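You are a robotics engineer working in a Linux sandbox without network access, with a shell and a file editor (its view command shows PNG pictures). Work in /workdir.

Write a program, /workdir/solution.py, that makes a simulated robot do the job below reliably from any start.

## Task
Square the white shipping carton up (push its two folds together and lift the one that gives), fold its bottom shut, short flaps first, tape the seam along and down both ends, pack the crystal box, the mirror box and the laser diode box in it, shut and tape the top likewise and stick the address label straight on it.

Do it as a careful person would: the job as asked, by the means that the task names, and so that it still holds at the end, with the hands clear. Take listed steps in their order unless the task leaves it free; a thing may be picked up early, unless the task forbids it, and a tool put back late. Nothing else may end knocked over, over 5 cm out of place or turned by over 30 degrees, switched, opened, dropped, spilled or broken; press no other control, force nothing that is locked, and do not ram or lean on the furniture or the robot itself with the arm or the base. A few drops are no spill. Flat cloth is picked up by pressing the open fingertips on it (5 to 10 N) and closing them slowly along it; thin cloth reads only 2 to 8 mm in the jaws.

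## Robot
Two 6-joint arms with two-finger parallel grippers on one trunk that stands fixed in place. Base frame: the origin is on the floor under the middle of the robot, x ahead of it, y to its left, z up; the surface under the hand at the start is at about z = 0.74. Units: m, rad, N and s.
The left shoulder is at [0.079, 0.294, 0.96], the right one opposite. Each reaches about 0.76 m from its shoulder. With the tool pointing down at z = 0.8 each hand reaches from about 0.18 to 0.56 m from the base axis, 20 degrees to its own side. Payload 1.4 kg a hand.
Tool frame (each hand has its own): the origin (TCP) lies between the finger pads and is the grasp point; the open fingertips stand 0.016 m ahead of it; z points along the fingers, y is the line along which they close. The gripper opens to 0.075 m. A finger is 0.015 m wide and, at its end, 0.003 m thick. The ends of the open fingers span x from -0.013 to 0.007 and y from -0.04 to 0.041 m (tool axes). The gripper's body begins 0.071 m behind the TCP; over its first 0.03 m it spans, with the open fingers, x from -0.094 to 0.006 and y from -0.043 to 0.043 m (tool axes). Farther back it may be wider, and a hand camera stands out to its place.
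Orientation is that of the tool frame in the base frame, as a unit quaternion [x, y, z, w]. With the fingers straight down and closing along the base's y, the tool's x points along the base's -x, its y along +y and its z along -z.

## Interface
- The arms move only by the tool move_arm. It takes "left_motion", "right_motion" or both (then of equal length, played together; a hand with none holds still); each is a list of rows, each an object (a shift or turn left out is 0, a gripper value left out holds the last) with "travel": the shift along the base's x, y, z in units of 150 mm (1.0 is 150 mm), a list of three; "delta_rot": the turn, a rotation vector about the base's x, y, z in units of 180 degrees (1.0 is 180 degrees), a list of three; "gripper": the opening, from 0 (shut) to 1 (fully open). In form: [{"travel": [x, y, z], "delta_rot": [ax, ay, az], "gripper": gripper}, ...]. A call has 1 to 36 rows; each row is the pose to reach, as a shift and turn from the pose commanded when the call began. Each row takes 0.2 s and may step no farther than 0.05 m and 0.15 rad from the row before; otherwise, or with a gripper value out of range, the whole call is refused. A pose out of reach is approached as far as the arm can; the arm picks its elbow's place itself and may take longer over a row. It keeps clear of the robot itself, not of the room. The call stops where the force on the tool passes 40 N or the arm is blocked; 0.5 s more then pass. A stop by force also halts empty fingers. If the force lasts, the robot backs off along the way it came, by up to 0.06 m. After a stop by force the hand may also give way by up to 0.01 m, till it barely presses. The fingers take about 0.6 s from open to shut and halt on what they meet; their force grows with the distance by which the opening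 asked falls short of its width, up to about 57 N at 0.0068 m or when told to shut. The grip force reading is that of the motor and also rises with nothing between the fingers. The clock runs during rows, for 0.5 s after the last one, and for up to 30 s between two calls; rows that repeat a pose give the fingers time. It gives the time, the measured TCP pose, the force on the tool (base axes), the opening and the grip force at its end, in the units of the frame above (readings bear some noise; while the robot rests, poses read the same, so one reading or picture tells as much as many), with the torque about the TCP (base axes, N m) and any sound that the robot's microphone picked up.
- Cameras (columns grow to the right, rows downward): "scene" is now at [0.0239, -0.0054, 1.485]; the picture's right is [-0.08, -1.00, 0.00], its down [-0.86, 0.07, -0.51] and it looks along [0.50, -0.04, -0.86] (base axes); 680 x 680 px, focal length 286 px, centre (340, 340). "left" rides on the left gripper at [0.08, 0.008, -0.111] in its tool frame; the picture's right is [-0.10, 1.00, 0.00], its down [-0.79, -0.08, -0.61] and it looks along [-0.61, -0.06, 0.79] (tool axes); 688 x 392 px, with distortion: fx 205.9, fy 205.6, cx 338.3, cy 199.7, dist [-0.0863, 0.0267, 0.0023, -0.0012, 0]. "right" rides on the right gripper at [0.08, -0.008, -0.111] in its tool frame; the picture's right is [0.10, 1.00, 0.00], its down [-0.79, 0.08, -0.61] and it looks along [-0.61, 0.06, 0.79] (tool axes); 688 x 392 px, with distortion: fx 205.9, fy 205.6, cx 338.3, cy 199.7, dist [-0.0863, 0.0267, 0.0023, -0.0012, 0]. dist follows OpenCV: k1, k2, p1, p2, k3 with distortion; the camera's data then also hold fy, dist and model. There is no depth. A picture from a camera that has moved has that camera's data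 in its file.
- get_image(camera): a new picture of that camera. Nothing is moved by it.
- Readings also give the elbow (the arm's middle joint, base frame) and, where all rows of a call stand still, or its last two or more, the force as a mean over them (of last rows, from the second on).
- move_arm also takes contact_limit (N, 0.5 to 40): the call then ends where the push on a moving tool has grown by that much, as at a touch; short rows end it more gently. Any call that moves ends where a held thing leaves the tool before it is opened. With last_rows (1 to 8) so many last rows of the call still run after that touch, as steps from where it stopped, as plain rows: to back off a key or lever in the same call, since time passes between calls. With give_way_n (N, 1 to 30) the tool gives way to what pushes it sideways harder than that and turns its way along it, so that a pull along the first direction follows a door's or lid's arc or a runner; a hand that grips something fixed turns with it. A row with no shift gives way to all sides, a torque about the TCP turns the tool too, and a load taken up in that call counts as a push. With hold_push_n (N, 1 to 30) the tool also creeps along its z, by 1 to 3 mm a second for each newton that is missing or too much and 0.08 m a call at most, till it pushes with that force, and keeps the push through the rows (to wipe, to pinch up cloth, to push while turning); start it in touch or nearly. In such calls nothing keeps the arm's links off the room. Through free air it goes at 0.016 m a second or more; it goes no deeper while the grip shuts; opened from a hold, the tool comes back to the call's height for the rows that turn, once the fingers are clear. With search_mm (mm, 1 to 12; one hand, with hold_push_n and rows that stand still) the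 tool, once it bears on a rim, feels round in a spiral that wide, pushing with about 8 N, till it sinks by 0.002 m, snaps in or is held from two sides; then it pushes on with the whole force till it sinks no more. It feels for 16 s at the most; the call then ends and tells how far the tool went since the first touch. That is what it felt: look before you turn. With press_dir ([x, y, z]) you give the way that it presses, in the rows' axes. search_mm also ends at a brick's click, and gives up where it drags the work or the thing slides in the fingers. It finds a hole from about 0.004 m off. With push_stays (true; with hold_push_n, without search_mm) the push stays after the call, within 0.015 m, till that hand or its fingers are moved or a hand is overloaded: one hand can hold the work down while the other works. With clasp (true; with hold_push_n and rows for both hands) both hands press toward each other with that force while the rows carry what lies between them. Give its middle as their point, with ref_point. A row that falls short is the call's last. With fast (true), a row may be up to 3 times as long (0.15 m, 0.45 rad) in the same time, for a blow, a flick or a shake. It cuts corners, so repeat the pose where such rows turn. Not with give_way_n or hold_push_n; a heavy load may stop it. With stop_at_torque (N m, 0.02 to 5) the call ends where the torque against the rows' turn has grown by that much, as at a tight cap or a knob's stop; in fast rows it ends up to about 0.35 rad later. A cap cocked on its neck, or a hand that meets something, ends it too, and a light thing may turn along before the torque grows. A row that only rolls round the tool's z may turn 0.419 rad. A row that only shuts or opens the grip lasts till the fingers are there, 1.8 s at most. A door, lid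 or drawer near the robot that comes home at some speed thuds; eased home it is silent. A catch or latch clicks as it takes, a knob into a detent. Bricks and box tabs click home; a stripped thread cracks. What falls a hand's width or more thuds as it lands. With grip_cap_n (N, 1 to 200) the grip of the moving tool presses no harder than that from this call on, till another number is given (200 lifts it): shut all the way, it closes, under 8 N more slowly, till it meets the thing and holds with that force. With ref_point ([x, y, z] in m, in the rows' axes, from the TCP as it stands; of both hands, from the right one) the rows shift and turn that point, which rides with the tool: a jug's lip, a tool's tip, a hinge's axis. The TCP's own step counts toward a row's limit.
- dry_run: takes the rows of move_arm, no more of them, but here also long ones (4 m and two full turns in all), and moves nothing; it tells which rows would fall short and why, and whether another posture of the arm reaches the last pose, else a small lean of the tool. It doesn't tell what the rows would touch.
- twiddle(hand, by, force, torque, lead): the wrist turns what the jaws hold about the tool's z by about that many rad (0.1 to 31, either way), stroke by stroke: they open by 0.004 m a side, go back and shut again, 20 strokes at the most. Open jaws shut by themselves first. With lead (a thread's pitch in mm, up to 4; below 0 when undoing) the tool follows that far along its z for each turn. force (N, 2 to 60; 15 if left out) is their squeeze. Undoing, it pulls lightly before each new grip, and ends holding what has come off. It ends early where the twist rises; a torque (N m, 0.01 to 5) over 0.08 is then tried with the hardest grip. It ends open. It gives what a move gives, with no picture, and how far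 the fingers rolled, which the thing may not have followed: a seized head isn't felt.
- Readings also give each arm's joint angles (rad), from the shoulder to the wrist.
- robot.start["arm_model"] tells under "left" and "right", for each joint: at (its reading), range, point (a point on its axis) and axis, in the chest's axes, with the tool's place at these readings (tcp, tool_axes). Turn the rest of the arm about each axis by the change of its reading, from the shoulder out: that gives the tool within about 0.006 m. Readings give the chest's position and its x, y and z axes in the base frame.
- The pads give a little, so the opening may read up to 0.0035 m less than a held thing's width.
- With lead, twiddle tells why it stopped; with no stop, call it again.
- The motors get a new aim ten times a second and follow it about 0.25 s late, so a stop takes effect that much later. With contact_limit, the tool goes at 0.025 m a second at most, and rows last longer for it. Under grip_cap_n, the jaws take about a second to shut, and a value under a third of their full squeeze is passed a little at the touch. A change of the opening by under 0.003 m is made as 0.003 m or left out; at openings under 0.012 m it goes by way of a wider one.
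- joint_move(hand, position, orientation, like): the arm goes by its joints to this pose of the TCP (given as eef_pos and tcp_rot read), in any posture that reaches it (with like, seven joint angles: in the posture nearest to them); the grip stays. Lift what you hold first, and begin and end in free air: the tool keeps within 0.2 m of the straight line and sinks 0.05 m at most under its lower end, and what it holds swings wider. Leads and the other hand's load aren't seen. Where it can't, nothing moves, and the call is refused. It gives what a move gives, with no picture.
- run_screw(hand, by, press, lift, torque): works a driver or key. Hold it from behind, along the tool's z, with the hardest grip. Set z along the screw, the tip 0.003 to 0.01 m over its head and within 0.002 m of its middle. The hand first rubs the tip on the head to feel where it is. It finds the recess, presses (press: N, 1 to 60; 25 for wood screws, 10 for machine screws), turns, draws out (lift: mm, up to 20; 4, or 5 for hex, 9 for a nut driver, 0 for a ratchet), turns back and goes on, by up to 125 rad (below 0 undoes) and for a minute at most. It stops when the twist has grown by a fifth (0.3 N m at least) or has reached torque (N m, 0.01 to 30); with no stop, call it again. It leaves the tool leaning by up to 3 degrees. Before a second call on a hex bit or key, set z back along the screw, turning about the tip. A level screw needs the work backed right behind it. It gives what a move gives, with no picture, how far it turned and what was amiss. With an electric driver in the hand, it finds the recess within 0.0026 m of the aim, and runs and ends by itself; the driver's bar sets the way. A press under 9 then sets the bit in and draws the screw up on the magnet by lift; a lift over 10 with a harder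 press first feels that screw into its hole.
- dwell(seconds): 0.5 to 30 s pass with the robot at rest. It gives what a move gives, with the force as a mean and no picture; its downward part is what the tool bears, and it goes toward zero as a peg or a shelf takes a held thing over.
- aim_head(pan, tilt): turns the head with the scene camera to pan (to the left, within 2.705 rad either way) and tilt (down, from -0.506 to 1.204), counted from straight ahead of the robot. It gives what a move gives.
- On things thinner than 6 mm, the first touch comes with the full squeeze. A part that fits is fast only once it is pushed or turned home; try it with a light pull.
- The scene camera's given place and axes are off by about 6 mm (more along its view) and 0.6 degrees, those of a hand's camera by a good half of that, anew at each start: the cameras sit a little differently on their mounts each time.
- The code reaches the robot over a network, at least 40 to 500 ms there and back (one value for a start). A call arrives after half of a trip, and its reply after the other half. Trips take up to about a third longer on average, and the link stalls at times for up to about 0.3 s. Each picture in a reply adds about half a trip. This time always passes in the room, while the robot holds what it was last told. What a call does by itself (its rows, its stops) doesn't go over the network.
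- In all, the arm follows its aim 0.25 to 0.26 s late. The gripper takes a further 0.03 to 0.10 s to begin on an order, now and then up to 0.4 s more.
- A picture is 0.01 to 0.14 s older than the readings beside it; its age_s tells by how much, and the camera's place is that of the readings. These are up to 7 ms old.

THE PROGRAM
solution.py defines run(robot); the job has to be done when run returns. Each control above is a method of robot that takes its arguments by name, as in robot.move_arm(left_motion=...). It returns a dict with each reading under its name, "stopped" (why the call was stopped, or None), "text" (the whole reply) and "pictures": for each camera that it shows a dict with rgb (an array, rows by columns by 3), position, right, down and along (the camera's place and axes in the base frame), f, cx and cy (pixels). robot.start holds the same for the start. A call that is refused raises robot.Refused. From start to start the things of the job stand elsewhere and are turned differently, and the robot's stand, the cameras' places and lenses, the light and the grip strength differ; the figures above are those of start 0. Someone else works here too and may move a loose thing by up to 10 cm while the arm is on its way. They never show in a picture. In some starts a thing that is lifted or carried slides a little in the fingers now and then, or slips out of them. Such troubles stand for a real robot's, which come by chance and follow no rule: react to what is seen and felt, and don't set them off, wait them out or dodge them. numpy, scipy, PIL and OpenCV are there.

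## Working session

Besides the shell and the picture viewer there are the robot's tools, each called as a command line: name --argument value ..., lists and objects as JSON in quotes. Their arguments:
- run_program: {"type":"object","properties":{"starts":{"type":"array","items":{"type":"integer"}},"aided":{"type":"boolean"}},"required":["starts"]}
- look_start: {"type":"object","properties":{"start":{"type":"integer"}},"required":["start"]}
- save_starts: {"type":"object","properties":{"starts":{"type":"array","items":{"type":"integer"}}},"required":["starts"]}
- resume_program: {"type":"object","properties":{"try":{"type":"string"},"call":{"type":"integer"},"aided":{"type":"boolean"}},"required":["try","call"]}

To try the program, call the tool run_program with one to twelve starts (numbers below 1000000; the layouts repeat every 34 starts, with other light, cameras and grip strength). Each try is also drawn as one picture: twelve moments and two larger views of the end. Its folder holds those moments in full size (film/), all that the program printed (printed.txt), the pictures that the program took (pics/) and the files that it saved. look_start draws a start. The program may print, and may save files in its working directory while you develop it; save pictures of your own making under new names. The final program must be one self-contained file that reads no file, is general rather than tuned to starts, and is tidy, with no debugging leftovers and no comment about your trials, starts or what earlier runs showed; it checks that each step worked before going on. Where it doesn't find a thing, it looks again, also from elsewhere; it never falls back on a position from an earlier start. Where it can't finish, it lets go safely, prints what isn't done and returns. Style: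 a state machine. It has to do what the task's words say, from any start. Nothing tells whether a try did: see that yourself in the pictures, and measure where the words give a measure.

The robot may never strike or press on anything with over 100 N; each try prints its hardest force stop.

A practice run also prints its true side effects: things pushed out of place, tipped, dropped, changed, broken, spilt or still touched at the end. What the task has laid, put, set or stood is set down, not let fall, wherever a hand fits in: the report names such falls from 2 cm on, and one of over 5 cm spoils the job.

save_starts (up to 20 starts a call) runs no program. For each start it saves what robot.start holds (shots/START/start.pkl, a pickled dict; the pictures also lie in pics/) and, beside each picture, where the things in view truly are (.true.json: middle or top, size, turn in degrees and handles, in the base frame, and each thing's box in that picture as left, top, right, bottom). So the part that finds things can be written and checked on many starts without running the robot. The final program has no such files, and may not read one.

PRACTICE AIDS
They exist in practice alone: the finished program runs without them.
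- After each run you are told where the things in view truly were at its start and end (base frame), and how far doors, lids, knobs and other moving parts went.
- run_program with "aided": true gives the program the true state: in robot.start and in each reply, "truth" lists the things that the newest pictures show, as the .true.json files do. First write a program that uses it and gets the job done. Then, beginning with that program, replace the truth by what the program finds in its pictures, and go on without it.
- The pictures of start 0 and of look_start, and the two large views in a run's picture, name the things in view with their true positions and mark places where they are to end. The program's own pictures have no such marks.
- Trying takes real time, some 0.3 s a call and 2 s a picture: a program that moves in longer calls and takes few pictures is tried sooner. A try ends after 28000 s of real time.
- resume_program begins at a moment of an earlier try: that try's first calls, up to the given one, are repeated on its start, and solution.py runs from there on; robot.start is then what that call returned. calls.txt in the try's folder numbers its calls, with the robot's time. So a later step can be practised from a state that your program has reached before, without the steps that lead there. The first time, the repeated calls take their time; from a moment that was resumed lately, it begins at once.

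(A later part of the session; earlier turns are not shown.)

```bash
cd /workdir; cat src/50_hands.py src/60_job.py
```

```text
# ---------------------------------------------------------------- handling

HOME = {'left': (np.array([.24, .31, 1.]), ori(0, 5)), 'right': (np.array([.22, -.48, 1.]), ori(-45, 5))}
LOOKOUTS = {hand: [(np.array([x, s * y - .1, z]), ori(s * yaw, pitch, s * roll)) for x, y, z, yaw, pitch, roll in (
    (.33, .3, .89, -45, 10, 0), (.35, .19, .9, -88, 45, 0), (.4, .12, .89, -40, 35, 60), (.33, .06, .92, 0, 5, 0),
    (.4, .12, .89, -40, 35, -70))] for hand, s in SIDE.items()}
SEARCH_POSES = {hand: [(np.array([x, s * y, .98]), ori(s * yaw, 0)) for x, y, yaw in poses] for hand, s, poses in (
    ('left', 1, ((.3, .25, 0), (.3, .15, -45))), ('right', -1, ((.3, .4, 0), (.2, .5, 70))))}


def raised(way, height, grip=None):
    return way[0] + height * Z, way[1], grip


def backed(way, distance, grip=None):
    return way[0] - distance * way[1][:, 2], way[1], grip


def leaning(hand, point, lean):
    """The turn that tips a hanging tool away from the hand's shoulder."""
    return rot(np.cross(point - shoulder(hand), Z), lean)


def moved(way, old, new):
    """The waypoint that stands to the new frame as this one does to the old."""
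    return (new(old.local(way[0])), new.R @ old.R.T @ way[1], *way[2:])


class Handling:
    """What the states of the job have in common: looking for things, taking them up and setting them down."""

    def __init__(self, robot):
        self.robot, self.arms = robot, Arms(robot)
        self.eyes = Eyes(robot, self.arms)

    def home(self, *hands):
        hands = hands or HANDS
        self.arms.move(.045, .14, by_joints=True, hold=1, **{h: [HOME[h]] for h in hands})
        self.arms.resync(*hands)

    def search(self, what, find, hand):
        """Looks for a thing with the scene camera, and then with the hand out of its way and with the hand's own."""
        found = find(self.eyes.look())
        for way in SEARCH_POSES[hand]:
            if found is None:
                self.arms.move(by_joints=True, hold=1, **{hand: [way]})
                found = find(self.eyes.look()) or find(self.eyes.look(hand))
                self.home(hand)
        if found is None:
            raise Failed(f'the {what} is not to be seen')
        return found

    def choose(self, hand, paths, solids):
        """The first of the paths that is easy to reach and clear of the solids, or else the nearest to that."""
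        return max(paths, key=lambda path: min(self.arms.margin(hand, path) / .1, clearance(path, solids) / .008, 1.))

    def take(self, hand, what, parts, frame, grasp, width, squeeze, hover=.085):
        """Grips a thing from above, after a last look at it from there. Gives its frame and the grasp."""
        arms = self.arms
        arms.move(by_joints=True, **{hand: [raised(grasp, hover + .05, OPEN)]})
        arms.move(hold=1, **{hand: [raised(grasp, hover)]})
        seen = refine(self.eyes.look(hand), parts, frame)
        if seen is None:
            raise Failed(f'the {what} is no longer where it was')
        grasp = moved(grasp, frame, seen)
        arms.move(.014, hold=1, **{hand: [raised(grasp, .04, min(width + .03, OPEN)), grasp]})
        arms.fingers(hand, 0., squeeze)
        self.check_hold(hand, what, width)
        return seen, grasp

    def check_hold(self, hand, what, width):
        if abs(self.arms.gap(hand) - width + .002) > .007:
            raise Failed(f'the {what} is not in the fingers')

    def let_go(self, hand, width, rise=.1):
        arms = self.arms
        arms.fingers(hand, min(width + .022, OPEN), 200)
        arms.shift(.025, **{hand: [.04 * Z, rise * Z]})


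# ---------------------------------------------------------------- the job

BOX_SQUEEZE = 13.
HANDLE_WIDTH, HANDLE_GRASP = .022, np.array([.006, 0, .025])
GUN_WEIGHT, GUN_MIDDLE = 4., np.array([.12, .01, .03])
FT, NT = 65, 86
RETRIES = 0
LEFT_TIP = np.array([0, OPEN / 2, .016])
RIM = {'bottom': .175, 'top': .103}


def on_fold(tube, opening, x, inward, above):
    """A point near the fold that rises as the lying tube opens."""
    return tube(x, -LONG - .15 * cos(opening) + inward, .15 * sin(opening) + above)


def on_top(tube, opening, inward):
    """The left fingertip of the open right hand on the lying tube's top."""
    R = tube.R @ rot(X, np.interp(opening, (90, 110), (22, 6))) @ ori(0, 8)
    return at(on_fold(tube, opening, -.01, inward, .005), R, OPEN, LEFT_TIP)


def on_flap(outward, angle, r, off=0.):
    """The point r from the hinge of the flap on that side, bent in by the angle, and off its outer face."""
    return outward * (abs(outward) @ [WIDE - .0015, LONG, 0] - r * sin(angle) + off * cos(angle)) + Z * (r * cos(angle) + off * sin(angle))


def over(rim, hand, point, tilt, grip=0., lean=0.):
    """The fingertips at a point of the carton, with the hand tilted toward its own end of the seam."""
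    return at(rim(point), rim.R @ rot(Y, -lean) @ ori(-90 * SIDE[hand], tilt), grip, [.003, 0, .016])


def flap_force(outward, angle):
    """The force that bends a flap, with a little more downward than it takes."""
    dip = max(angle, 35) + 8 * cos(angle)
    return abs(outward) @ [4.5, 3.2, 0] * np.interp(angle, (0, 25), (.3, 1)) * (-cos(dip) * outward - sin(dip) * Z)


def plough(rim, outward, angle, off=0., along=0.):
    """The fingers' slanted edge on the top edge of a flap, and their tips on its face once it leans further than they do."""
    R = rim.R @ rot(abs(outward), -abs(outward) @ [20, 10, 0]) @ ori(heading(-outward), np.interp(angle, (0, 30, 60, 90), (10, 22, 32, 38)))
    if angle < 26:
        return at(rim(on_flap(outward, angle, FLAP, off) + along), R, 0., [-.02, 0, .006])
    return at(rim(on_flap(outward, angle, FLAP - .014, off) + along), R, 0., [np.interp(angle, (55, 70), (-.01, .004)), 0, .016])


class Job(Handling):
    """The states of the job. Each looks, acts, checks its work and names the state that comes next."""

    def __init__(self, robot):
        super().__init__(robot)
        self.spot = Frame(.4, -.075, 0)
        self.carton = self.gun = self.gun_home = self.label = None
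        self.boxes, self.end, self.strips = {}, 'bottom', 0

    # ------------------------------------------------------------ getting ready

    def survey(self):
        self.robot.aim_head(pan=-.2, tilt=1.1)
        self.home()
        self.eyes.true_scene()
        flat = self.search('flat carton', find_flat, 'right')
        self.gun = self.gun_home = self.search('tape gun', find_gun, 'right')
        self.label = self.search('address label', find_label, 'left')
        self.boxes = {name: self.find_box(name) for name in BOXES}
        things = [(FLAT[0], flat), (GUN[1], self.gun), (FEEDER[0], self.label)]
        things += [(box_parts(name)[0], box) for name, box in self.boxes.items()]
        for hand in HANDS:
            self.eyes.true_hand(hand, LOOKOUTS[hand], [Part(f(part.corners), part.inside, part.outside) for part, f in things])
            self.home(hand)
        if self.search('flat carton', find_flat, 'right').off(flat) > .004:
            raise Failed('the carton was moved while the hands were trued on it')
        return self.make_room

    def find_box(self, name):
        return self.search(name, lambda view: find_box(view, name, self.gun), 'left')

    def take_box(self, name, pitch):
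        """Grips a box across its width, with the left hand tipped along it by about pitch."""
        length, width, height = BOXES[name][1]
        box = self.boxes[name] = self.find_box(name)
        grasps = [(box(0, 0, height - .013), leaning('left', box.p, lean) @ ori(box.yaw + angle, pitch))
                  for lean in (0, 6, 12, 18, 24) for angle in range(0, 360, 90 if length == width else 180)]
        solids = [(self.label, FEEDER_SHAPE)] + [(f, box_parts(n)[0].corners) for n, f in self.boxes.items() if n != name]
        grasp = self.choose('left', [[g, raised(g, .06)] for g in grasps], solids)[0]
        return self.take('left', name, box_parts(name), box, grasp, width, BOX_SQUEEZE)

    def make_room(self):
        """Sets aside, one by one, the boxes that stand where the carton will be worked on."""
        name = next((n for n, box in self.boxes.items() if self.spot.local(box.p)[1] < .19), None)
        if name is None:
            return self.turn_gun
        free = free_table(self.eyes.look(), [self.boxes[name](box_parts(name)[0].corners)])
        places = self.spot(np.array([[x, y, 0] for x in np.arange(-.2, .13, .01) for y in np.arange(.215, .45, .01)]))
        reach = np.linalg.norm((places - shoulder('left'))[:, :2], axis=1)
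        score = np.minimum(free(places), .075) - .05 * abs(reach - .33) - np.maximum(abs(reach - .33) - .1, 0)
        place, width = places[score.argmax()], BOXES[name][1][1]
        if free(place)[0] < .04:
            raise Failed(f'there is no free place for the {name}')
        box, grasp = self.take_box(name, 8)
        target = Frame(*place[:2], box.yaw + heading(place - shoulder('left')) - heading(grasp[1][:, 1]) + 90)
        down, lift = moved(grasp, box, target), .055 if clearance(
            [(box.p + t * (place - box.p) + .07 * Z, grasp[1]) for t in np.linspace(0, 1, 6)], [(self.label, FEEDER_SHAPE)]) > .03 else .095
        self.arms.move(.025, left=[raised(grasp, lift)])
        self.arms.move(.025, by_joints=True, left=[raised(down, lift)])
        self.arms.move(.012, hold=1, left=[raised(down, -.002)])
        self.let_go('left', width)
        self.home('left')
        self.boxes[name] = self.find_box(name)
        return self.make_room

    def take_gun(self, backward):
        """Grips the gun's handle with the hand camera toward its tail, or toward its head for taping."""
        gun = self.gun = self.search('tape gun', find_gun, 'right')
        grasps = [(gun(HANDLE_GRASP), ori(gun.yaw + 180 * backward, pitch)) for pitch in ((0,) if backward else (15, 8, 0, 24))]
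        grasp = self.arms.easiest('right', [[g, raised(g, .08)] for g in grasps])[0]
        self.gun, grasp = self.take('right', 'tape gun', GUN, gun, grasp, HANDLE_WIDTH, 200)
        return grasp

    def lay_gun(self, grasp, target):
        """Carries the gun, just gripped where it lay, to a place on the table."""
        arms, down = self.arms, moved(grasp, self.gun, target)
        middle = grasp[1].T @ (self.gun(GUN_MIDDLE) - grasp[0])
        arms.move(.015, right=[pushing('right', raised(grasp, .045), GUN_WEIGHT * Z, middle)])
        arms.move(.02, .09, by_joints=True, right=[pushing('right', raised(down, .045), GUN_WEIGHT * Z, middle)])
        self.check_hold('right', 'tape gun', HANDLE_WIDTH)
        arms.move(.008, hold=1, right=[down])
        self.let_go('right', HANDLE_WIDTH)
        self.home('right')
        self.gun = self.search('tape gun', find_gun, 'right')

    def turn_gun(self):
        """Lays the gun clear of the carton, turned so that the hand can take it the way it is held for taping."""
        free = free_table(self.eyes.look(), [self.gun(GUN_SHAPE), self.search('flat carton', find_flat, 'right')(FLAT[0].corners)])
        places = [Frame(*self.spot(x, y)[:2], self.spot.yaw + angle) for angle in (-110, -120, -100, -130)
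                  for y in (-.39, -.38, -.4, -.37, -.36, -.35) for x in (0, .02, -.02, .04, .06, -.04)]
        target = max(places, key=lambda f: min(free(f(.13, .029))[0] / .065, free(f.p)[0] / .03, 1.))
        self.lay_gun(self.take_gun(False), target)
        if self.gun.off(target) > .04 or abs(wrap(self.gun.yaw - target.yaw)) > 15:
            raise Failed('the tape gun does not lie where it was put')
        return self.slide_flat

    def slide_flat(self):
        """Slides the flat carton under two fingertips to the spot, square to it."""
        arms, flat = self.arms, self.search('flat carton', find_flat, 'right')
        target = Frame(*self.spot(.015, -FLAT_SHIFT + .005)[:2], self.spot.yaw)
        angle = wrap(target.yaw - flat.yaw)
        if flat.off(target) < .018 and abs(angle) < 6:
            return self.square_up
        angle = 0 if abs(angle) > 35 and flat.off(target) > .04 else np.clip(angle, -55, 55)
        paths = {}
        for hand, s in SIDE.items():
            tips = [flat.p + t * (target.p - flat.p) + rot(Z, self.spot.yaw + (t - .5) * angle) @ [0, s * .095, .009 - .003 * s]
                    for t in np.linspace(0, 1, 6)]
            paths[hand] = arms.easiest(hand, [[raised(at(tips[0], R), .08, 0.)] + [at(tip, R) for tip in tips]
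                                              for R in (ori(-35 * s, pitch) for pitch in (15, 25, 35, 45))])
        arms.move(by_joints=True, **{h: path[:1] for h, path in paths.items()})
        arms.move(.025, **{h: [raised(path[1], .015)] for h, path in paths.items()})
        arms.move(.008, **{h: [pushing(h, path[1], -4 * Z)] for h, path in paths.items()})
        arms.track(9., 2, .01, **{h: [raised(way, arms.pose(h)[0][2] - way[0][2]) for way in path[1:]] for h, path in paths.items()})
        arms.shift(.02, left=[.02 * Z, .08 * Z], right=[.02 * Z, .08 * Z])
        self.home()
        return self.slide_flat

    # ------------------------------------------------------------ setting the carton up

    def find_tube(self):
        return self.search('opened carton', lambda view: find_tube(view, self.spot, self.end == 'top'), 'right')

    def find_carton(self, flaps):
        """The standing carton's frame at the height of its upper hinges."""
        self.carton = self.search('carton', lambda view: find_carton(view, self.carton, RIM[self.end], flaps), 'right')
        return self.carton.raised(RIM[self.end])

    def square_up(self):
        """Pushes the folds together and lifts the right one, which gives; then swings one finger over the tube's top."""
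        arms = self.arms
        flat = self.search('flat carton', find_flat, 'right')
        tube = Frame(*flat(0, FLAT_SHIFT)[:2], flat.yaw)

        def stop(y, z):
            return at(tube(-.005, LONG + y, z), tube.R @ rot(X, -40) @ ori(), 0.)

        def lift(opening, inward, above, x=-.035, tilt=0, swing=-90):
            R = tube.R @ rot(Z, swing) @ rot(X, tilt) @ ori(0, np.interp(opening, (20, 60), (12, 0)))
            return at(on_fold(tube, opening, x, inward, above), R, OPEN, [.007, -OPEN / 2, .016])

        arms.move(by_joints=True, left=[stop(.025, .1)], right=[lift(0, -.02, .12)])
        arms.move(.018, hold=1, left=[stop(.022, -.004)], right=[lift(0, -.018, -.003)])
        arms.move(.005, left=[stop(-.005, -.004)], right=[lift(0, .015, -.003)])
        for force, opening in ((6, 12), (17.5, 12), (7, 18)):
            arms.move(.01, hold=1, left=[pushing('left', stop(0, -.004), -force * tube.R[:, 1])],
                      right=[pushing('right', lift(opening, 0, -.003), force * tube.R[:, 1])])
        arms.move(.008, left=[stop(-.005, -.004)], right=[lift(35, .018, -.009)])
        if (arms.goal['right'][0] - arms.pose('right')[0]) @ tube.R[:, 1] > .03:
            arms.move(.01, left=[stop(0, 0), stop(.03, .02)], right=[lift(0, .01, 0), lift(0, -.02, 0)])
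            raise Failed('the fold did not give')
        arms.move(.01, left=[stop(-.003, -.003)], right=[lift(a, .015, -.002 - a * .0002) for a in (50, 70, 85)])
        arms.move(.015, .1, right=[lift(85, .015, -.016, -.015, 27)] + [lift(87, .015, -.016, -.015, 27, a) for a in (-60, -30, 0)])
        self.press_top(tube, 88, .07)
        arms.shift(.02, left=[[0, .03, .02], [0, .12, .14]])
        self.overfold(tube, .07)
        return self.check_square

    def press_top(self, tube, opening, inward):
        self.arms.move(.005, hold=1, right=[pushing('right', on_top(tube, opening, inward), tube.R @ [0, 2, -8], LEFT_TIP)])

    def overfold(self, tube, inward):
        """Drags the tube's top past square, since it springs back."""
        arms = self.arms
        arms.move(.008, hold=5, right=[pushing('right', on_top(tube, a, inward), tube.R @ [0, 3, -8], LEFT_TIP) for a in (100, 110, 120, 130, 136)])
        arms.move(.01, right=[raised(on_top(tube, a, inward), z) for a, z in ((130, .004), (120, .008), (110, .012), (102, .03))])
        arms.shift(right=[tube.R @ [-.03, -.1, .04]])
        self.home()

    def check_square(self):
        tube, opening = self.find_tube()
        if opening > 85:
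            return self.stand_up
        self.arms.move(by_joints=True, right=[raised(on_top(tube, opening, .05), .06, OPEN)])
        self.arms.move(.015, right=[raised(on_top(tube, opening, .05), .005)])
        self.press_top(tube, opening, .05)
        self.overfold(tube, .05)
        return self.check_square

    def stand_up(self):
        """Pinches the upper long flap on the near side and draws the lying carton up onto its far end."""
        arms, (tube, _) = self.arms, self.find_tube()
        rim = RIM[self.end]
        hinge = tube(-WALL, 0, 2 * WIDE - .002)
        lifts = [(-.06, .055, 40), (-.02, .11, 15), (.045, .088, 14), (.066, .06, 12), (.066, .12, 22)]

        def path(lean):
            hold = lambda yaw, pitch: ori(yaw, pitch, -90) @ rot(Y, lean)
            return [(hinge + tube.R @ shift, hold(tube.yaw, 60), .06) for shift in ([-.11, -.06, .11], [-.105, 0, .03], [-.06, 0, .005], [-.045, 0, .026])] + [
                (self.spot(x, 0, rim + z), hold(self.spot.yaw, pitch)) for x, z, pitch in lifts]

        ways = arms.easiest('right', [path(lean) for lean in (-20, -30, -10)])
        arms.move(by_joints=True, right=ways[:1])
        arms.move(.02, right=ways[1:3])
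        arms.move(.008, hold=3, squeeze=200, right=[(*ways[3][:2], 0.)])
        arms.move(.015, .06, right=ways[4:6])
        arms.move(.01, .06, right=ways[6:7])
        arms.move(.006, .06, right=ways[7:8])
        arms.fingers('right', .04)
        arms.move(.02, right=ways[8:])
        self.home('right')
        self.carton = self.spot
        self.find_carton('up')
        return self.fold_short_flaps

    def bend(self, **paths):
        self.arms.move(.008, hold=2, **paths)
        if self.arms.miss(*paths) > .03:
            raise Failed('a flap does not go down')

    def fold_short_flaps(self):
        arms, rim = self.arms, self.find_carton('up')
        arms.move(by_joints=True, **{h: [plough(rim, s * Y, 0, .06)] for h, s in SIDE.items()})
        arms.move(.015, **{h: [plough(rim, s * Y, 0, .006)] for h, s in SIDE.items()})
        self.bend(**{h: [pushing(h, plough(rim, s * Y, a), rim.R @ flap_force(s * Y, a)) for a in (8, 25, 40, 55, 70, 85, 100)] for h, s in SIDE.items()})
        arms.move(.02, **{h: [plough(rim, s * Y, 75), plough(rim, s * Y, 45, .01), plough(rim, s * Y, 10, .06)] for h, s in SIDE.items()})
        self.home()
        return self.fold_long_flaps

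    def fold_long_flaps(self):
        """The right hand holds the short flaps down while the far long one is bent in, and that one while the near one is."""
        arms, rim = self.arms, self.find_carton('up')

        def keel(y, z):
            return at(rim(-.03, y, z), rim.R @ ori(96, 47, 180), 0., [-.0535, 0, -.0275])

        def pinch(side, angle, grip=0., y=.088, off=0.):
            return over(rim, 'left', on_flap(side * X, angle, .056, off) + y * Y, FT if side > 0 else NT, grip, side * angle)

        def take(side):
            arms.move(left=[pinch(side, 0, .05, .15)])
            arms.track(left=[pinch(side, 0, .05, .12), pinch(side, 0, .05)], again=1)
            arms.fingers('left', 0., 20)
            arms.track(left=[pinch(side, a) for a in (12, 24, 36, 48)])

        def tip(hand, angle, off=0.):
            return over(rim, hand, on_flap(-SIDE[hand] * X, angle, .057, off + .004) + .035 * SIDE[hand] * Y, 45)

        via = [(rim(-.02, -.14, .12), rim.R @ ori(70, 40), 0.), (rim(-.03, -.09, .125), rim.R @ ori(80, 47, 90))]
        arms.move(by_joints=True, left=[over(rim, 'left', (0, .11, .09), 35)], right=via[:1])
        arms.move(right=[via[1], keel(-.05, .1)])
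        arms.track(left=[over(rim, 'left', (0, .07, z), 35) for z in (.04, .01, -.01)],
                   right=[keel(-.03, z) for z in (.08, .06, .04, .02)])
        arms.track(right=[keel(-.02, .005), keel(0, .003), keel(0, -.003)])
        arms.move(left=[over(rim, 'left', (0, .1, .05), 35), over(rim, 'left', (0, .15, .06), 50)])
        take(1)
        arms.move(.008, left=[pushing('left', pinch(1, 54), -2.5 * Z)])
        arms.shift(.02, right=[rim.R @ [-.005, -.025, .045], rim.R @ [.005, -.06, .105]])
        arms.move(right=via[::-1] + [tip('right', 55, .04)])
        self.bend(left=[pushing('left', pinch(1, a), -3 * Z) for a in (66, 76)])
        arms.move(.01, right=[tip('right', 76, .008), pushing('right', tip('right', 76), -4.5 * Z)])
        arms.move(hold=3, left=[pinch(1, 74, .028, off=.007)])
        arms.move(.012, left=[pinch(1, 74, .028, .14, .008)])
        self.bend(right=[pushing('right', tip('right', a), -force * Z) for a, force in ((84, 6), (90, 9))])
        arms.move(left=[pinch(1, 35, .05, .16)])
        take(-1)
        arms.track(left=[pinch(-1, a) for a in (60, 72, 72, 56, 40)])
        arms.fingers('left', .04)
        arms.move(.015, left=[pinch(-1, 38, .04, .14)])
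        arms.move(left=[over(rim, 'left', (-.05, .14, .08), 55), tip('left', 30, .015)])
        self.bend(left=[pushing('left', tip('left', a), rim.R @ flap_force(-X, a) * min(a / 40 - .8, 1)) for a in (45, 60, 75, 93)])
        arms.move(.02, **{h: [tip(h, 72), tip(h, 42, .015), over(rim, h, (-.02 * s, .13 * s, .085), 45, lean=15)] for h, s in SIDE.items()})
        self.home()
        self.find_carton('shut')
        return None

    # ------------------------------------------------------------ the machine

    def recover(self):
        """Lets go and withdraws, so that a state can begin anew."""
        for hand in HANDS:
            self.arms.slacken(hand)
            self.arms.fingers(hand, min(self.arms.gap(hand) + .02, OPEN), 200)
            self.arms.shift(**{hand: [.08 * Z]})
            self.home(hand)

    def run(self):
        state, entries, failures = self.survey, {}, {}
        while state:
            key = state.__name__, self.end
            entries[key] = entries.get(key, 0) + 1
            try:
                if entries[key] > 8:
                    return print(f'Not done: {key[0]} does not get there.')
                state = state()
            except (Failed, self.robot.Refused) as trouble:
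                print(f'{key[0]}: {trouble}')
                failures[key] = failures.get(key, 0) + 1
                self.recover()
                if failures[key] > RETRIES:
                    return print(f'Not done: {key[0]} and all that follows it.')
        print('Done.')


def run(robot):
    Job(robot).run()
```

```bash
cd /workdir; cat dev/harness.py dev/build.py dev/lg.sh dev/mock.py; cat dev/gun.py dev/tp.py
```

```text
# ======== development harness (not in the final program)
import pickle as _pk, base64 as _b64, traceback as _tb, sys as _sys
_LOG = open('log.txt', 'w'); _MEM = []; _T = {}; _J = [None]; _N = [0]
def log(*a): print(*a, file=_LOG, flush=True)
def _trs():
    T = {k.replace('white shipping ', ''): v for k, v in _T.items()}; o = ''
    if 'carton' in T: t = T['carton']; o += f"C{t['centre']} y{t['yaw']:.0f} t{t['tilt']}"
    A = {k.split()[1][:2] + k.split()[2][0]: t['now'] for k, t in T.items() if 'now' in t}
    if 'baw' in A: o += f" w{180 - A['baw']:.0f}"
    for k in sorted(A, key=lambda k: k[::-1]):
        if k[2] != 'w' and abs(A[k]) > 2.5: o += f' {k}={A[k]:.0f}'
    return o
def _trc():
    t = _T.get('white shipping carton')
    if not t: return ''
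    c = np.array(t['centre']); yaw = t['yaw'] + 90
    if t['tilt'] > 45: c = c + rot(Z, yaw) @ [.0765, 0, 0]
    return f"T({c[0]:.3f},{c[1]:.3f},{yaw:.1f})"
def _ff(f): return 'None' if f is None else f'({f.p[0]:.3f},{f.p[1]:.3f},{f.yaw:.1f})'
class _Rob:
    def __init__(s, r): s.r = r; s.start = r.start; s.Refused = r.Refused; s.t = r.start['time_s']
    def __getattr__(s, k):
        f = getattr(s.r, k)
        def g(**kw):
            o = f(**kw); _N[0] += 1; s.t = o.get('time_s', s.t)
            if o.get('truth'): _T.update({t['name']: t for t in o['truth']})
            if k == 'get_image' and KEEP: _PICS.append(dict(t=s.t, cam=kw['camera'], pic=o['pictures'][kw['camera']], truth=dict(_T), who=_who(), read={k: v for k, v in _J[0].arms.last.items() if k.startswith(('left_', 'right_'))}))
            return o
        return g
_PICS = []
def _who():
    f = _sys._getframe(2); L = []
    while f:
        if isinstance(f.f_locals.get('self'), Handling) and f.f_code.co_name not in ('run', 'w'): L.append(f'{f.f_code.co_name}:{f.f_lineno}')
        f = f.f_back
    return '<'.join(L[:2])
_mv = Arms.move
def _move(s, *a, **k):
    try: _mv(s, *a, **k)
    finally:
        o = f'  {_N[0]} [{s.robot.t:.0f}] {_who()}'
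        for h in HANDS:
            if h in k:
                p, R = s.pose(h); g = s.goal[h]
                o += f" {h[0]} e{np.round((p - g[0]) * 1e3).astype(int).tolist()} a{np.degrees(np.linalg.norm(rotvec(R @ g[1].T))):.0f} F{np.round(s.push(h)).astype(int).tolist()} g{s.gap(h) * 1e3:.0f} m{np.degrees(s.margin(h, [g])):.0f}"
        log(o.replace(', ', ','), s.heard, s.last['stopped'] or '', '|', _trs())
Arms.move = _move
def _spy(name):
    f = globals()[name]
    def w(*a, **k):
        o = f(*a, **k); log('  ?', name, *[x for x in a if isinstance(x, (str, int, float))], _ff(o) if o is None or isinstance(o, Frame) else (_ff(o[0]), np.round(o[1], 1).tolist()), _trc()); return o
    globals()[name] = w
for _n in [n for n in list(globals()) if n.startswith('find_') or n == 'refine']: _spy(_n)
def _wrap_state(name):
    f = getattr(Job, name)
    def w(self):
        _MEM.append(dict(call=_N[0], state=name, job={k: (('F', *v.pose) if isinstance(v, Frame) else {n: ('F', *b.pose) for n, b in v.items()} if k == 'boxes' else v) for k, v in vars(self).items() if k not in ('robot', 'arms', 'eyes', 'survey')},
                         arms={k: v for k, v in vars(self.arms).items() if k not in ('robot', 'last')}, eyes={k: v for k, v in vars(self.eyes).items() if k not in ('robot', 'arms')}))
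        _MEM[-1] = _pk.loads(_pk.dumps(_MEM[-1])); _pk.dump(_MEM, open('memo.pkl', 'wb'))
        log(f'== {name} {self.end} call {_N[0]} t {self.robot.t:.0f} |', _trs())
        if STOP and name == STOP[0] and self.end == STOP[1] and self.strips >= STOP[2] and len(_MEM) > 1: return None
        try: return f(self)
        except Exception as e: log('!!', name, repr(e)); raise
    w.__name__ = name; setattr(Job, name, w)
for _n in STATES: _wrap_state(_n)
def run(robot):
    j = _J[0] = Job(_Rob(robot))
    if RESUME:
        m = _pk.loads(_b64.b64decode(RESUME)); _N[0] = m['call']; un = lambda v: Frame(*v[1:]) if isinstance(v, tuple) and v[:1] == ('F',) else {n: un(b) for n, b in v.items()} if isinstance(v, dict) else v
        vars(j).update({k: un(v) for k, v in m['job'].items()}); vars(j.arms).update(m['arms']); vars(j.eyes).update(m['eyes']); j.survey = getattr(j, m['state'])
    try: j.run()
    except Exception: log(_tb.format_exc()); print(_tb.format_exc()[-600:])
    log('END', _trs(), {h: np.round(np.r_[np.degrees(e[:6]), e[6:] * 1e3], 1).tolist() for h, e in j.arms.error.items()})
    if KEEP: _pk.dump(_PICS, open('pics.pkl', 'wb'))
"""build.py [final] [stop=state,end,strips] [keep] [resume=RUN:state[:nth]]"""
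import sys,glob,re,pickle,base64,py_compile
src=''.join(open(f).read() for f in sorted(glob.glob('/workdir/src/*.py'))); A=dict((a.split('=')+[''])[:2] for a in sys.argv[1:])
if 'final' not in A:
    states=sorted(set(re.findall(r'(?:return|else|state =) self\.(\w+)(?![\w(\[.])',src))&set(re.findall(r'def (\w+)\(self\):',src))|{'survey'}); res=None
    stop=(A['stop'].split(',')+['bottom',0][len(A['stop'].split(','))-1:]) if 'stop' in A else None
    if stop: stop[2]=int(stop[2])
    if 'resume' in A:
        r=A['resume'].split(':'); d=glob.glob(f'/workdir/runs/{r[0]}')[0]; M=[m for m in pickle.load(open(d+'/memo.pkl','rb')) if m['state']==r[1]]; m=M[int(r[2]) if len(r)>2 else 0]; m['state']=A.get('as',m['state'])
        res=base64.b64encode(pickle.dumps(m)).decode(); print('resume',r[0],'call',m['call'])
    src+=f'\nSTATES={states}\nSTOP={stop}\nKEEP={"keep" in A}\nRESUME={res!r}\n'+open('/workdir/dev/harness.py').read()
open('/workdir/solution.py','w').write(src); py_compile.compile('/workdir/solution.py',doraise=True)
#!/bin/bash
# lg.sh run from-state [nlines] [nth]   (consecutive lines of one caller are cut to the last; ALL=1 keeps them)
f=$(ls -d /workdir/runs/$1 | tail -1)/log.txt
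n=$(grep -n "^== $2" $f | sed -n "${4:-1}p" | cut -d: -f1)
tail -n +${n:-1} $f | grep -v " home:" | awk -v all=$ALL '{k=($2 ~ /^\[/)?$3:NR; if(NR>1&&(k!=pk||all))print pl; pk=k; pl=$0} END{print pl}' | head -${3:-40} | sed -E 's/ +/ /g; s/, /,/g; s/([[,(-])0\./\1./g; s/ \[[0-9]+\] [a-z_]+:/ :/; s/<[a-z_]+:[0-9]+//; s/ a[0-4] / /g; s/ m[2-9][0-9]//g; s/ t0 / /' | cut -c1-170
"""kinematic check of states: mock.py state[,state..] [end] [dx dy dyaw]"""
import glob,sys
exec(''.join(open(f).read() for f in sorted(glob.glob('/workdir/src/[0-9]*.py'))))
def hand_points(g):
    P=[]
    for z in np.linspace(.016,-.071,9):
        t=np.interp(-z,[-.016,.02,.055,.071],[.003,.0095,.027,.027]); f=np.interp(-z,[-.016,.02,.071],[-.01,-.042,-.094])
        P+=[[x,s*(g/2+y),z] for x in np.linspace(f,.006,5) for s in (1,-1) for y in (0,t)]
    P+=[[x,y,z] for x in np.linspace(-.094,.006,6) for y in np.linspace(-.043,.043,5) for z in (-.071,-.1)]
    P+=[[-.044+.043*cos(a),.043*sin(a),z] for a in range(0,360,30) for z in np.arange(-.2,-.1,.02)]
    P+=[[x,y,z] for x in np.linspace(0,.095,6) for y in (-.02,.02) for z in (-.1,-.13)]
    return np.array(P)
def arm_points(h,p,R,g):
    q=joints(h,p,R); A=turn(q[0]*Z); fore=q[1]+q[2]-ELBOW_SET; el=shoulder(h)+A@[.02+UPPER_ARM*np.sin(q[1]),0,UPPER_ARM*np.cos(q[1])]; w=el+A@[FOREARM*np.sin(fore),0,FOREARM*np.cos(fore)]; c=p-R@WRIST_TO_TCP
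    B=[a+t*(b-a)+.035*d for a,b in ((el,w),(w,c)) for t in np.linspace(0,1,6) for d in np.r_[np.eye(3),-np.eye(3)]]
    return np.r_[p+hand_points(g)@R.T,B]
def dist(P,f,c):
    L=f.local(P); d=np.maximum(c.min(0)-L,L-c.max(0)); return np.where(d.max(1)>0,np.linalg.norm(np.maximum(d,0),axis=1),d.max(1))
class Rob:
    Refused=KeyError
    def __init__(s):
        s.P={h:HOME[h] for h in HANDS}; s.g={h:OPEN for h in HANDS}; s.start=s.read(); s.rows=[]
    def read(s):
        o={'stopped':None,'heard':'rip snap'}
        for h in HANDS: o.update({h+'_eef_pos':s.P[h][0],h+'_tcp_rot':Rotation.from_matrix(s.P[h][1]).as_quat(),h+'_finger_gap':s.g[h]})
        return o
    def dwell(s,**k): return s.read()
    def move_arm(s,**k):
        P0=dict(s.P)
        for i in range(max(len(k.get(h+'_motion',[])) for h in HANDS)):
            for h in HANDS:
                if h+'_motion' in k:
                    r=k[h+'_motion'][i]; s.P[h]=(P0[h][0]+.15*np.array(r['travel']),turn(np.pi*np.array(r['delta_rot']))@P0[h][1]); s.g[h]=r.get('gripper',s.g[h]/OPEN)*OPEN
            s.rows.append((dict(s.P),dict(s.g)))
        return s.read()
A=sys.argv; R_=Rob(); j=Job(R_); j.end=A[2] if len(A)>2 else 'bottom'; d=[float(v) for v in A[3:6]] or [0,0,0]
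here=Frame(j.spot.p[0]+d[0],j.spot.p[1]+d[1],d[2]); j.carton=here; j.label=Frame(.45,.225,1); j.gun=j.gun_home=Frame(.4,-.46,-110)
j.boxes={n:Frame(.3+.1*i,.3,0) for i,n in enumerate(BOXES)}
import os
if os.environ.get('SET'): exec(os.environ['SET'])
if not os.environ.get('LEAD'): sag_=sag; pushing=lambda h,w,*a:w
SOL={}; OUT=[]; JN={}
def tube(): SOL['c']=(here,lying_parts(j.end=='top')[0].corners); return here,88.
def carton(flaps,**k): SOL['c']=(here,block(WIDE,LONG,(0,RIM[j.end]+{'up':FLAP,'loose':.05,'shut':.004}[flaps]))); return here.raised(RIM[j.end])
j.arms.miss=lambda *a:0; j.find_tube=tube; j.find_carton=carton; j.check_hold=lambda *a:None
j.search=lambda what,*a:{'flat carton':Frame(*here(0,-FLAT_SHIFT)[:2],here.yaw),'tape gun':j.gun,'address label':j.label}.get(what) or j.boxes[what]
j.eyes.look=lambda *a:None; refine=lambda v,p,f,*a:f
for f in glob.glob('/workdir/dev/mock_extra.py'): exec(open(f).read())
_mv=Arms.move
def mv(s,*a,**k):
    R_.rows=[]; _mv(s,*a,**k); f=sys._getframe(1)
    while not isinstance(f.f_locals.get('self'),Handling): f=f.f_back
    w=f'{f.f_code.co_name}:{f.f_lineno}'; o={}
    for h in HANDS:
        if h in k:
            pts=[arm_points(h,*P[h],g[h]) for P,g in R_.rows]; m=[s.margin(h,[P[h]]) for P,g in R_.rows[::2]]+[s.margin(h,[s.goal[h]])]
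            c=[dist(x,*SOL['c']).min() for x in pts] if SOL else [1]
            Q=np.array([s.angles(h,*P[h]) for P,g in R_.rows]+[s.angles(h,*s.goal[h])]); D=np.r_[(Q-LIMITS[:,0]).min(0),(LIMITS[:,1]-Q).min(0)]; JN[w,h]=min(JN.get((w,h),(9,'')),(D.min(),['sw','li','el','pi','ya','ro'][D.argmin()%6]+'-+'[D.argmin()//6]))
            o[h]=[np.degrees(min(m)),1e3*min(c),1e3*c[-1],1e3*min(x[:,2].min() for x in pts)-740,1e3*min(dist(x,j.label,FEEDER_SHAPE).min() for x in pts)]
    P,g=R_.rows[-1]; a,b=(arm_points(h,*P[h],g[h])[::2] for h in HANDS); hh=np.linalg.norm(a[:,None]-b,axis=2).min()*1e3
    if OUT and OUT[-1][0]==w:
        for h in o: OUT[-1][1][h]=np.minimum(OUT[-1][1].get(h,o[h]),o[h])
        OUT[-1][2]=min(hh,OUT[-1][2])
    else: OUT.append([w,o,hh])
Arms.move=mv
for st in A[1].split(','): getattr(j,st)()
print('margin, carton(min,end), table, feeder')
import os
for w,o,hh in OUT:
  if os.environ.get('ALL') or hh<40 or any(v[0]<12 or min(v[3:])<15 for v in o.values()): print(w,*[h[0]+str([int(min(x,99)) for x in v]).replace(' ','')+(JN[w,h][1] if v[0]<12 else '') for h,v in o.items()],f'hh{hh:.0f}' if hh<40 else '')
ROLLER=np.array([.2345,-.0325,0])
GX=.006
def gunR(t,e):
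    x=-(np.cos(np.radians(e))*t+np.sin(np.radians(e))*Z); z=np.cross(Z,t)
    return np.column_stack([x,np.cross(z,x),z])
TG=np.diag([1.,-1,-1])
def tool(roller,t,e):
    G=gunR(t,e); return roller-G@(ROLLER-[GX,0,-.004]),G@TG,None
def setup(b):
    b.look('scene'); t=b.truth['carton']; M=rot(Z,t['yaw']+90); C=np.array(t['centre'])+M@[.0765,0,0]; C[2]=.919; T=M[:,1]
    def G(y,z,e,fz=0,fy=0,x=0,v=.008,w=.05,**k):
        P=C+M@[x,y,z]; p,R,_=tool(P,T,e); Gm=gunR(T,e)
        pc,Rc=preload('right',p,R,[(P,fz*Z+fy*T),(P+Gm@[-.11,.04,0],-4.0*Z)])
        if not b.go('right',pc,Rc,v=v,w=w,tag=f'{y},{z},{e}',**k) and not b.r['stopped']: raise SystemExit
        p1,R1=b.pose('right'); print(y,z,e,fz,fy,np.round(M.T@(p1+R1@TG.T@(ROLLER-[GX,0,-.004])-C)*1e3),np.round(np.degrees(M.T@rotvec(R1@R.T))),b.force('right'),b.r.get('heard',''),trs(b)[:24])
    return M,C,T,G
```

```bash
cd /workdir; ls runs | tr '\n' ' '; echo; ls runs/043_start20; for f in dev/e1[2-9].py; do echo "#### $f"; cat $f; done | cut -c1-220 | head -150
```

```text
002_start1 004_start1 005_start1 006_start1 007_start1 008_start20 009_start20 010_start20 011_start20 012_start20 013_start20 014_start20 015_start20 016_start20 017_start20 018_start20 019_start20 020_start20 021_start20 022_start20 023_start20 024_start20 025_start20 026_start20 027_start20 028_start20 029_start20 030_start20 031_start20 032_start20 033_start20 034_start20 035_start20 036_start20 037_start20 038_start20 039_start20 040_start20 041_start20 042_start20 043_start20 044_start20 045_start20 046_start20 047_start20 048_start20 049_start20 050_start20 051_start20 052_start20 053_start20 054_start0 054_start1 054_start10 054_start11 054_start2 054_start3 054_start4 054_start5 054_start6 054_start7 054_start8 054_start9 055_start0 055_start10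 055_start11 055_start20 055_start5 055_start6 056_start0 056_start11 056_start18 056_start9 057_start0 057_start9 058_start0 059_start0 060_start0 061_start0 062_start0 063_start0 064_start0 065_start0 066_start0 067_start0 068_start0 069_start0 070_start0 071_start0 072_start0 073_start0 
calls.txt
cmds.txt
film
film.png
pics
printed.txt
solution.py
#### dev/e12.py
def run(robot):
    b=Bot(robot); b.verbose=False
    def loc():
        b.look('scene')
        t=b.truth['carton']; M=rot(Z,t['yaw']+90); C=np.array(t['centre'])+M@[.0765,0,0]; C[2]=.915; return C,M
    C,M=loc()
    def K(x,y,z,tilt=47,d=6):
        return at(C+M@[x,y,z],M@ori(90+d,tilt,180),[-.0535,0,-.0275],0)
    def A(x,y,z,th=0,g=0,f=0,tilt=35):
        return at(C+M@[x,y,z],M@rot([0,1,0],-th)@ori(-90,tilt),[.003,f*g/2,.016],g)
    print([np.round(np.degrees(joints('right',*K(-.03,y,z)[:2]))) for y,z in ((-.05,.1),(0,0))])
    b.move(left=[A(0,.11,.09)],right=[([.36,-.18,1.04],ori(75,45,0),0),([.36,-.16,1.04],ori(80,47,90),0),K(-.03,-.05,.11)]); b.look('scene')
    b.track(left=[A(0,.07,z) for z in (.04,.01,-.01,-.01)],right=[K(-.03,-.03,z) for z in (.08,.06,.04,.02)],tag='down')
    b.track(right=[K(-.03,-.02,.005),K(-.03,0,.003),K(-.03,0,-.003)],keep=True,tag='keel'); b.look('scene')
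    b.move(left=[A(0,.1,.06),A(0,.12,.11),A(.11,.06,.11),A(.11,.05,.06)])
    def F(be,r=.06):
        return A(.078-r*np.sin(np.radians(be)),.05,r*np.cos(np.radians(be))+.003)
    b.track(left=[A(.095,.05,.06)]+[F(be) for be in (0,15,30,45,60,75,90,95)],tag='far'); b.look('scene')
#### dev/e13.py
def run(robot):
    b=Bot(robot); b.verbose=False
    def loc():
        b.look('scene')
        t=b.truth['carton']; M=rot(Z,t['yaw']+90); C=np.array(t['centre'])+M@[.0765,0,0]; C[2]=.915; return C,M
    C,M=loc()
    def A(h,x,y,z,th=0,g=0,f=0,tilt=45):
        return at(C+M@[x,y,z],M@rot([0,1,0],-th)@ori(-90*SIDE[h],tilt),[.003,f*g/2,.016],g)
    def F(h,be,r=.058,off=0):
        s=SIDE[h]; a=np.radians(be)
        return A(h,s*(.078-r*np.sin(a)+off*np.cos(a)),s*.025,r*np.cos(a)+.004+off*np.sin(a))
    b.move(left=[A('left',0,.15,.1,tilt=60),A('left',.07,.05,.11),F('left',25,off=.025)],right=[([.36,-.2,1.04],ori(80,47,90),0),([.33,-.17,1.05],ori(75,45,0),0),F('right',25,off=.03)])
    b.track(**{h:[F(h,25,off=.015)]+[F(h,be) for be in (30,45,60,72,84,92,94)] for h in HANDS},limit=.035,tag='press'); b.look('scene')
    b.track(left=[A('left',.02,.025,.0,8,.04,1),A('left',.02,.025,-.002,0,.04,1),A('left',.02,.025,-.004,-4,.04,1)],keep=True,limit=.045,tag='span')
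    p,R=b.pose('right'); b.move(right=[(p+[0,-.02,.04],),(p+[0,-.12,.08],)]); b.look('scene')
#### dev/e14.py
def run(robot):
    b=Bot(robot); b.verbose=False
    def loc():
        b.look('scene')
        t=b.truth['carton']; M=rot(Z,t['yaw']+90); C=np.array(t['centre'])+M@[.0765,0,0]; C[2]=.915; return C,M
    def A(h,x,y,z,th=0,g=0,f=0,tilt=45):
        return at(C+M@[x,y,z],M@rot([0,1,0],-th)@ori(-90*SIDE[h],tilt),[.003,f*g/2,.016],g)
    b.r=robot.dwell(seconds=10); C,M=loc()
    b.move(left=[A('left',.03,.03,.06),A('left',0,.08,.08,0,.06)],right=[A('right',-.03,-.03,.06),([.35,-.25,1.0],ori(40,30))],v=.02,tag='up')
    b.move(right=[([.35,-.42,.93],ori(0,0),.075)]); tr(b)
    y=-3; H=np.array([.559,-.506,.769])-rot(Z,y)@[.0938,.0174,0]
    P=H+rot(Z,y)@[GX,0,-.004]
    b.go("right",P+[0,0,.08],ori(y,18),.05); b.go('right',P,v=.015); b.go('right',None,None,0,hold=3,grip_cap_n=200)
    Q=np.array([.42,-.42,P[2]])
    b.move(right=[(P+.06*Z,),(Q+.06*Z,ori(-110,18)),(Q+.003*Z,)],v=.02); b.go('right',None,None,.05,hold=3); b.look('right')
    b.go('right',Q+.08*Z); b.look('right'); b.look('scene')
    t=b.truth.get('red tape gun',{'handles':[Q-rot(Z,-110)@[GX,0,-.004]],'yaw':-110}); H=np.array(t['handles'][0]); y=t['yaw']; print(t)
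    P=H+rot(Z,y)@[GX,0,-.004]
    b.move(right=[(P+.08*Z,ori(-20,0)),(P+.08*Z,ori(y+180,0))]); b.go('right',P,v=.015); b.go('right',None,None,0,hold=3)
    C,M=loc(); T=M[:,1]
    b.move(right=[(P+.15*Z,),([.46,-.45,1.03],ori(40,40)),tool(C-.2*T-.05*Z,T,105)])
    b.track(left=[A('left',0,.075,z,0,g) for z,g in ((.06,.06),(.04,.06),(.025,.055),(.01,.045),(0,.04),(0,.04))],right=[tool(C-.16*T-.05*Z,T,105)],limit=.06,tag='press'); b.look('scene'); print(b.truth.get('red tape gun
#### dev/e15.py
def run(robot):
    b=Bot(robot); b.verbose=False
    b.look('scene'); t=b.truth['carton']; M=rot(Z,t['yaw']+90); C=np.array(t['centre'])+M@[.0765,0,0]; C[2]=.919; T=M[:,1]
    p,R=b.pose('right'); pc,Rc=b.cmd['right']; dp=pc-p; dR=Rc@R.T
    def G(y,z,e,**k):
        p,R,_=tool(C+y*T+z*Z,T,e); b.go('right',p+dp,dR@R,v=.008,w=.05,tag=f'{y},{z},{e}',**k)
        p,R=b.pose('right'); print(y,z,e,np.round(M.T@(p+R@TG.T@(ROLLER-[GX,0,-.004])-C)*1e3),b.force('right'),b.r['right_moment'],b.r.get('sounds',''),[k for k in b.r if not k.startswith(('left','right','chest','head','
    G(-.13,-.06,108); G(-.09,-.06,108); G(-.08,-.06,108)
    G(-.08,-.02,108); G(-.085,.02,108); G(-.1,.04,108); G(-.09,.045,105); b.look('left')
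    G(-.08,.02,100); G(-.07,-.02,95); G(-.05,-.03,90); b.look('left'); G(-.02,-.03,85); G(0,-.03,85); b.look('left'); b.look('scene')
    G(0,.03,85); G(0,.08,85); b.look('left'); b.look('scene'); G(-.1,.08,100); b.look('left'); b.look('scene')
#### dev/e16.py
def run(robot):
    b=Bot(robot); b.verbose=False; M,C,T,G=setup(b)
    G(-.16,.06,100); G(-.095,.05,90,x=.035)
    for x in (.035,.03,.025,.02,.015,.01):
        G(-.095,.03,90,x=x);G(-.095,.0125,90,6,x=x)
        if b.r.get('heard'): break
    b.look('left')
    for z in (.03,.05,.06,.07,.08,.09,.1,.12):
        G(-.095,z,90,x=.0)
        if 'snap' in str(b.r.get('heard')): break
    b.look('left'); G(-.04,.04,90)
    for f in (1,2,3,3.5,4,5,6):
        G(-.04,.0125,90,f)
        if b.r.get('heard'): break
    G(-.03,.0125,90,5);b.look('left'); G(-.01,.02,100);G(.01,.022,110); G(.02,.022,120); G(.02,.022,128); G(.025,.022,135);b.look('left'); G(.025,.022,135,3); G(.025,.03,140,3); b.look('left'); G(0,.05,110); b.look('scen
#### dev/e17.py
def run(robot):
    b=Bot(robot); b.verbose=False; M,C,T,G=setup(b)
    G(.0,.06,95)
    L=lambda y,z:(C+M@[0,y,z],M@ori(-90,60),.075)
    b.move(left=[L(.11,.06),L(.18,.03),L(.17,-.07),L(.125,-.07)],v=.02)
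    d=np.array([.05,-.2,0])
    b.move(left=[(b.cmd['left'][0]+d,rot(Z,-8)@b.cmd['left'][1])],right=[(b.cmd['right'][0]+d,)],v=.008)
    M,C,T,G=setup(b); print(C,T)
    G(.03,.05,90); G(.03,.029,90,5)
    b.move(left=[(b.cmd['left'][0]+[0,.08,.0],),([.62,.1,.86],ori(-75,60),.075)]); b.look('left')
    G(.05,.029,75,5); G(.08,.028,60,5); G(.1,.025,50,5); b.look('left'); b.look('scene'); G(.115,.02,40,4); G(.125,.0,30,1); b.look('left'); G(.125,-.02,25,0); G(.125,-.045,20,0); b.look('left'); b.look('scene')
    G(.135,-.045,35); G(.14,-.045,50); b.look('left'); G(.15,-.045,65); b.look('left'); G(.16,-.045,80); b.look('left'); b.look('scene'); G(.2,.05,80); b.look('left'); b.look('scene')
#### dev/e18.py
def run(robot):
    b=Bot(robot); b.verbose=False
    b.move(right=[([.36,-.62,1.04],ori(20,35)),([.33,-.62,.97],ori(45,10))]); b.look('right')
    b.move(right=[([.36,-.63,.93],ori(45,15))]); b.look('right')
#### dev/e19.py
def run(robot):
    b=Bot(robot); b.verbose=False
    M,C,T,G=setup(b)
    def H(y,e,fz,fy,dz=0):
        Gm=gunR(T,e); rc=Gm@[-.1035,.06,0]; z=.0525-rc[2]+dz
        P=C+M@[0,y,z]; p,R,_=tool(P,T,e)
        pc,Rc=preload('right',p,R,[(P,fy*T),(P+rc,fz*Z),(P+Gm@[-.11,.04,0],-3.6*Z)])
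        b.go('right',pc,Rc,v=.008,w=.05)
        p1,R1=b.pose('right'); print(y,round(z,3),e,fz,fy,np.round(M.T@(p1+R1@TG.T@(ROLLER-[GX,0,-.004])-C)*1e3),np.round(np.degrees(M.T@rotvec(R1@R.T))),b.force('right'),b.r.get('heard',''),trs(b)[:24])
    H(.15,95,0,0,.02); H(.14,95,4,0); H(.138,95,9,0); H(.135,95,10,2); H(.135,95,10,4); H(.135,95,10,5); H(.135,85,10,4); H(.135,75,10,4); b.look('left'); H(.135,105,10,4); H(.135,105,0,0,.03); G(.17,.05,90);b.look('left
```

```bash
cd /workdir; cat runs/043_start20/printed.txt | cut -c1-200 | tail -40; ls runs/04[0-6]_start20/pics | grep png | tr '\n' ' '
```

```text
-0.16 0.06 100 0 0 [   8. -159.   68.] [ 0. -2.  1.] [-0.8 -1.  -5.6]  C[0.326, -0.074, 0.866] 
-0.095 0.06 90 0 0 [  8. -91.  66.] [ 1. -2.  0.] [-0.3 -1.4 -3.2]  C[0.326, -0.074, 0.866] 
-0.095 0.029 90 3 0 [ -1. -94.  28.] [-0.  1.  0.] [0.  0.1 0.1]  C[0.327, -0.074, 0.866] 
-0.095 0.029 90 5 0 [ -2. -96.  27.] [-0.  1.  0.] [1.1 1.3 1.2] rip C[0.327, -0.074, 0.866] 
-0.085 0.029 90 5 -1 [ -5. -76.  27.] [1. 1. 1.] [-0.1 -2.1 -0.8] rip C[0.327, -0.074, 0.866] 
-0.07 0.029 90 5 -2 [ -8. -42.  28.] [4. 1. 3.] [ 0.3 -1.7  0.8] rip C[0.327, -0.074, 0.866] 
-0.07 0.029 90 7 -2 [ -9. -43.  26.] [4. 2. 3.] [-0.1  0.1  2.9]  C[0.327, -0.074, 0.866] 
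-0.05 0.029 90 7 -3 [-13. -11.  27.] [5. 2. 5.] [ 0.5 -2.3  0.5] rip C[0.327, -0.074, 0.866] 
-0.02 0.029 90 7 -3 [-11.  22.  27.] [6. 2. 5.] [ 2.  -2.   3.3] rip C[0.327, -0.074, 0.866] 
-0.0 0.029 105 7 -3 [-17.  30.  27.] [3. 3. 4.] [1.4 0.7 1.2]  C[0.326, -0.074, 0.866] 
-0.0 0.029 115 7 -3 [-21.  26.  26.] [3. 3. 5.] [1.1 2.1 4.2]  C[0.325, -0.074, 0.866] 
-0.0 0.029 125 7 -3 [-24.  22.  24.] [2. 3. 5.] [-0.6  0.4  3.4]  C[0.325, -0.074, 0.866] 
-0.0 0.029 135 7 -3 [-25.  17.  27.] [-2.  0.  7.] [-1.5  1.5  5.7]  C[0.328, -0.074, 0.866] 
-0.0 0.07 120 0 0 [ 6.  6. 84.] [ 2. -2.  1.] [-0.8 -0.7 -5.7]  C[0.326, -0.074, 0.866] 
216_right.png 217_scene.png 225_left.png 229_left.png 233_left.png 234_scene.png 237_left.png 238_scene.png 240_left.png 241_scene.png 242_scene.png 244_right.png 246_right.png 247_scene.png 216_right.png 217_scene.png 220_left.png 223_left.png 225_left.png 229_left.png 230_scene.png 232_left.png 233_scene.png 216_right.png 217_scene.png 223_left.png 225_left.png 228_left.png 231_left.png 232_scene.png 237_left.png 239_left.png 240_scene.png 241_scene.png 242_scene.png 246_scene.png 249_left.png 253_left.png 254_scene.png 257_left.png 260_left.png 261_scene.png 264_left.png 266_left.png 268_left.png 269_scene.png 271_left.png 272_scene.png 242_scene.png 243_scene.png 247_scene.png 251_left.png 255_left.png 256_scene.png 259_left.png 262_left.png 263_scene.png 266_left.png 268_left.png 270_left.png 271_scene.png 273_left.png 274_scene.png 277_scene.png 280_scene.png 282_left.png 284_left.png 286_right.png 288_right.png 
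```

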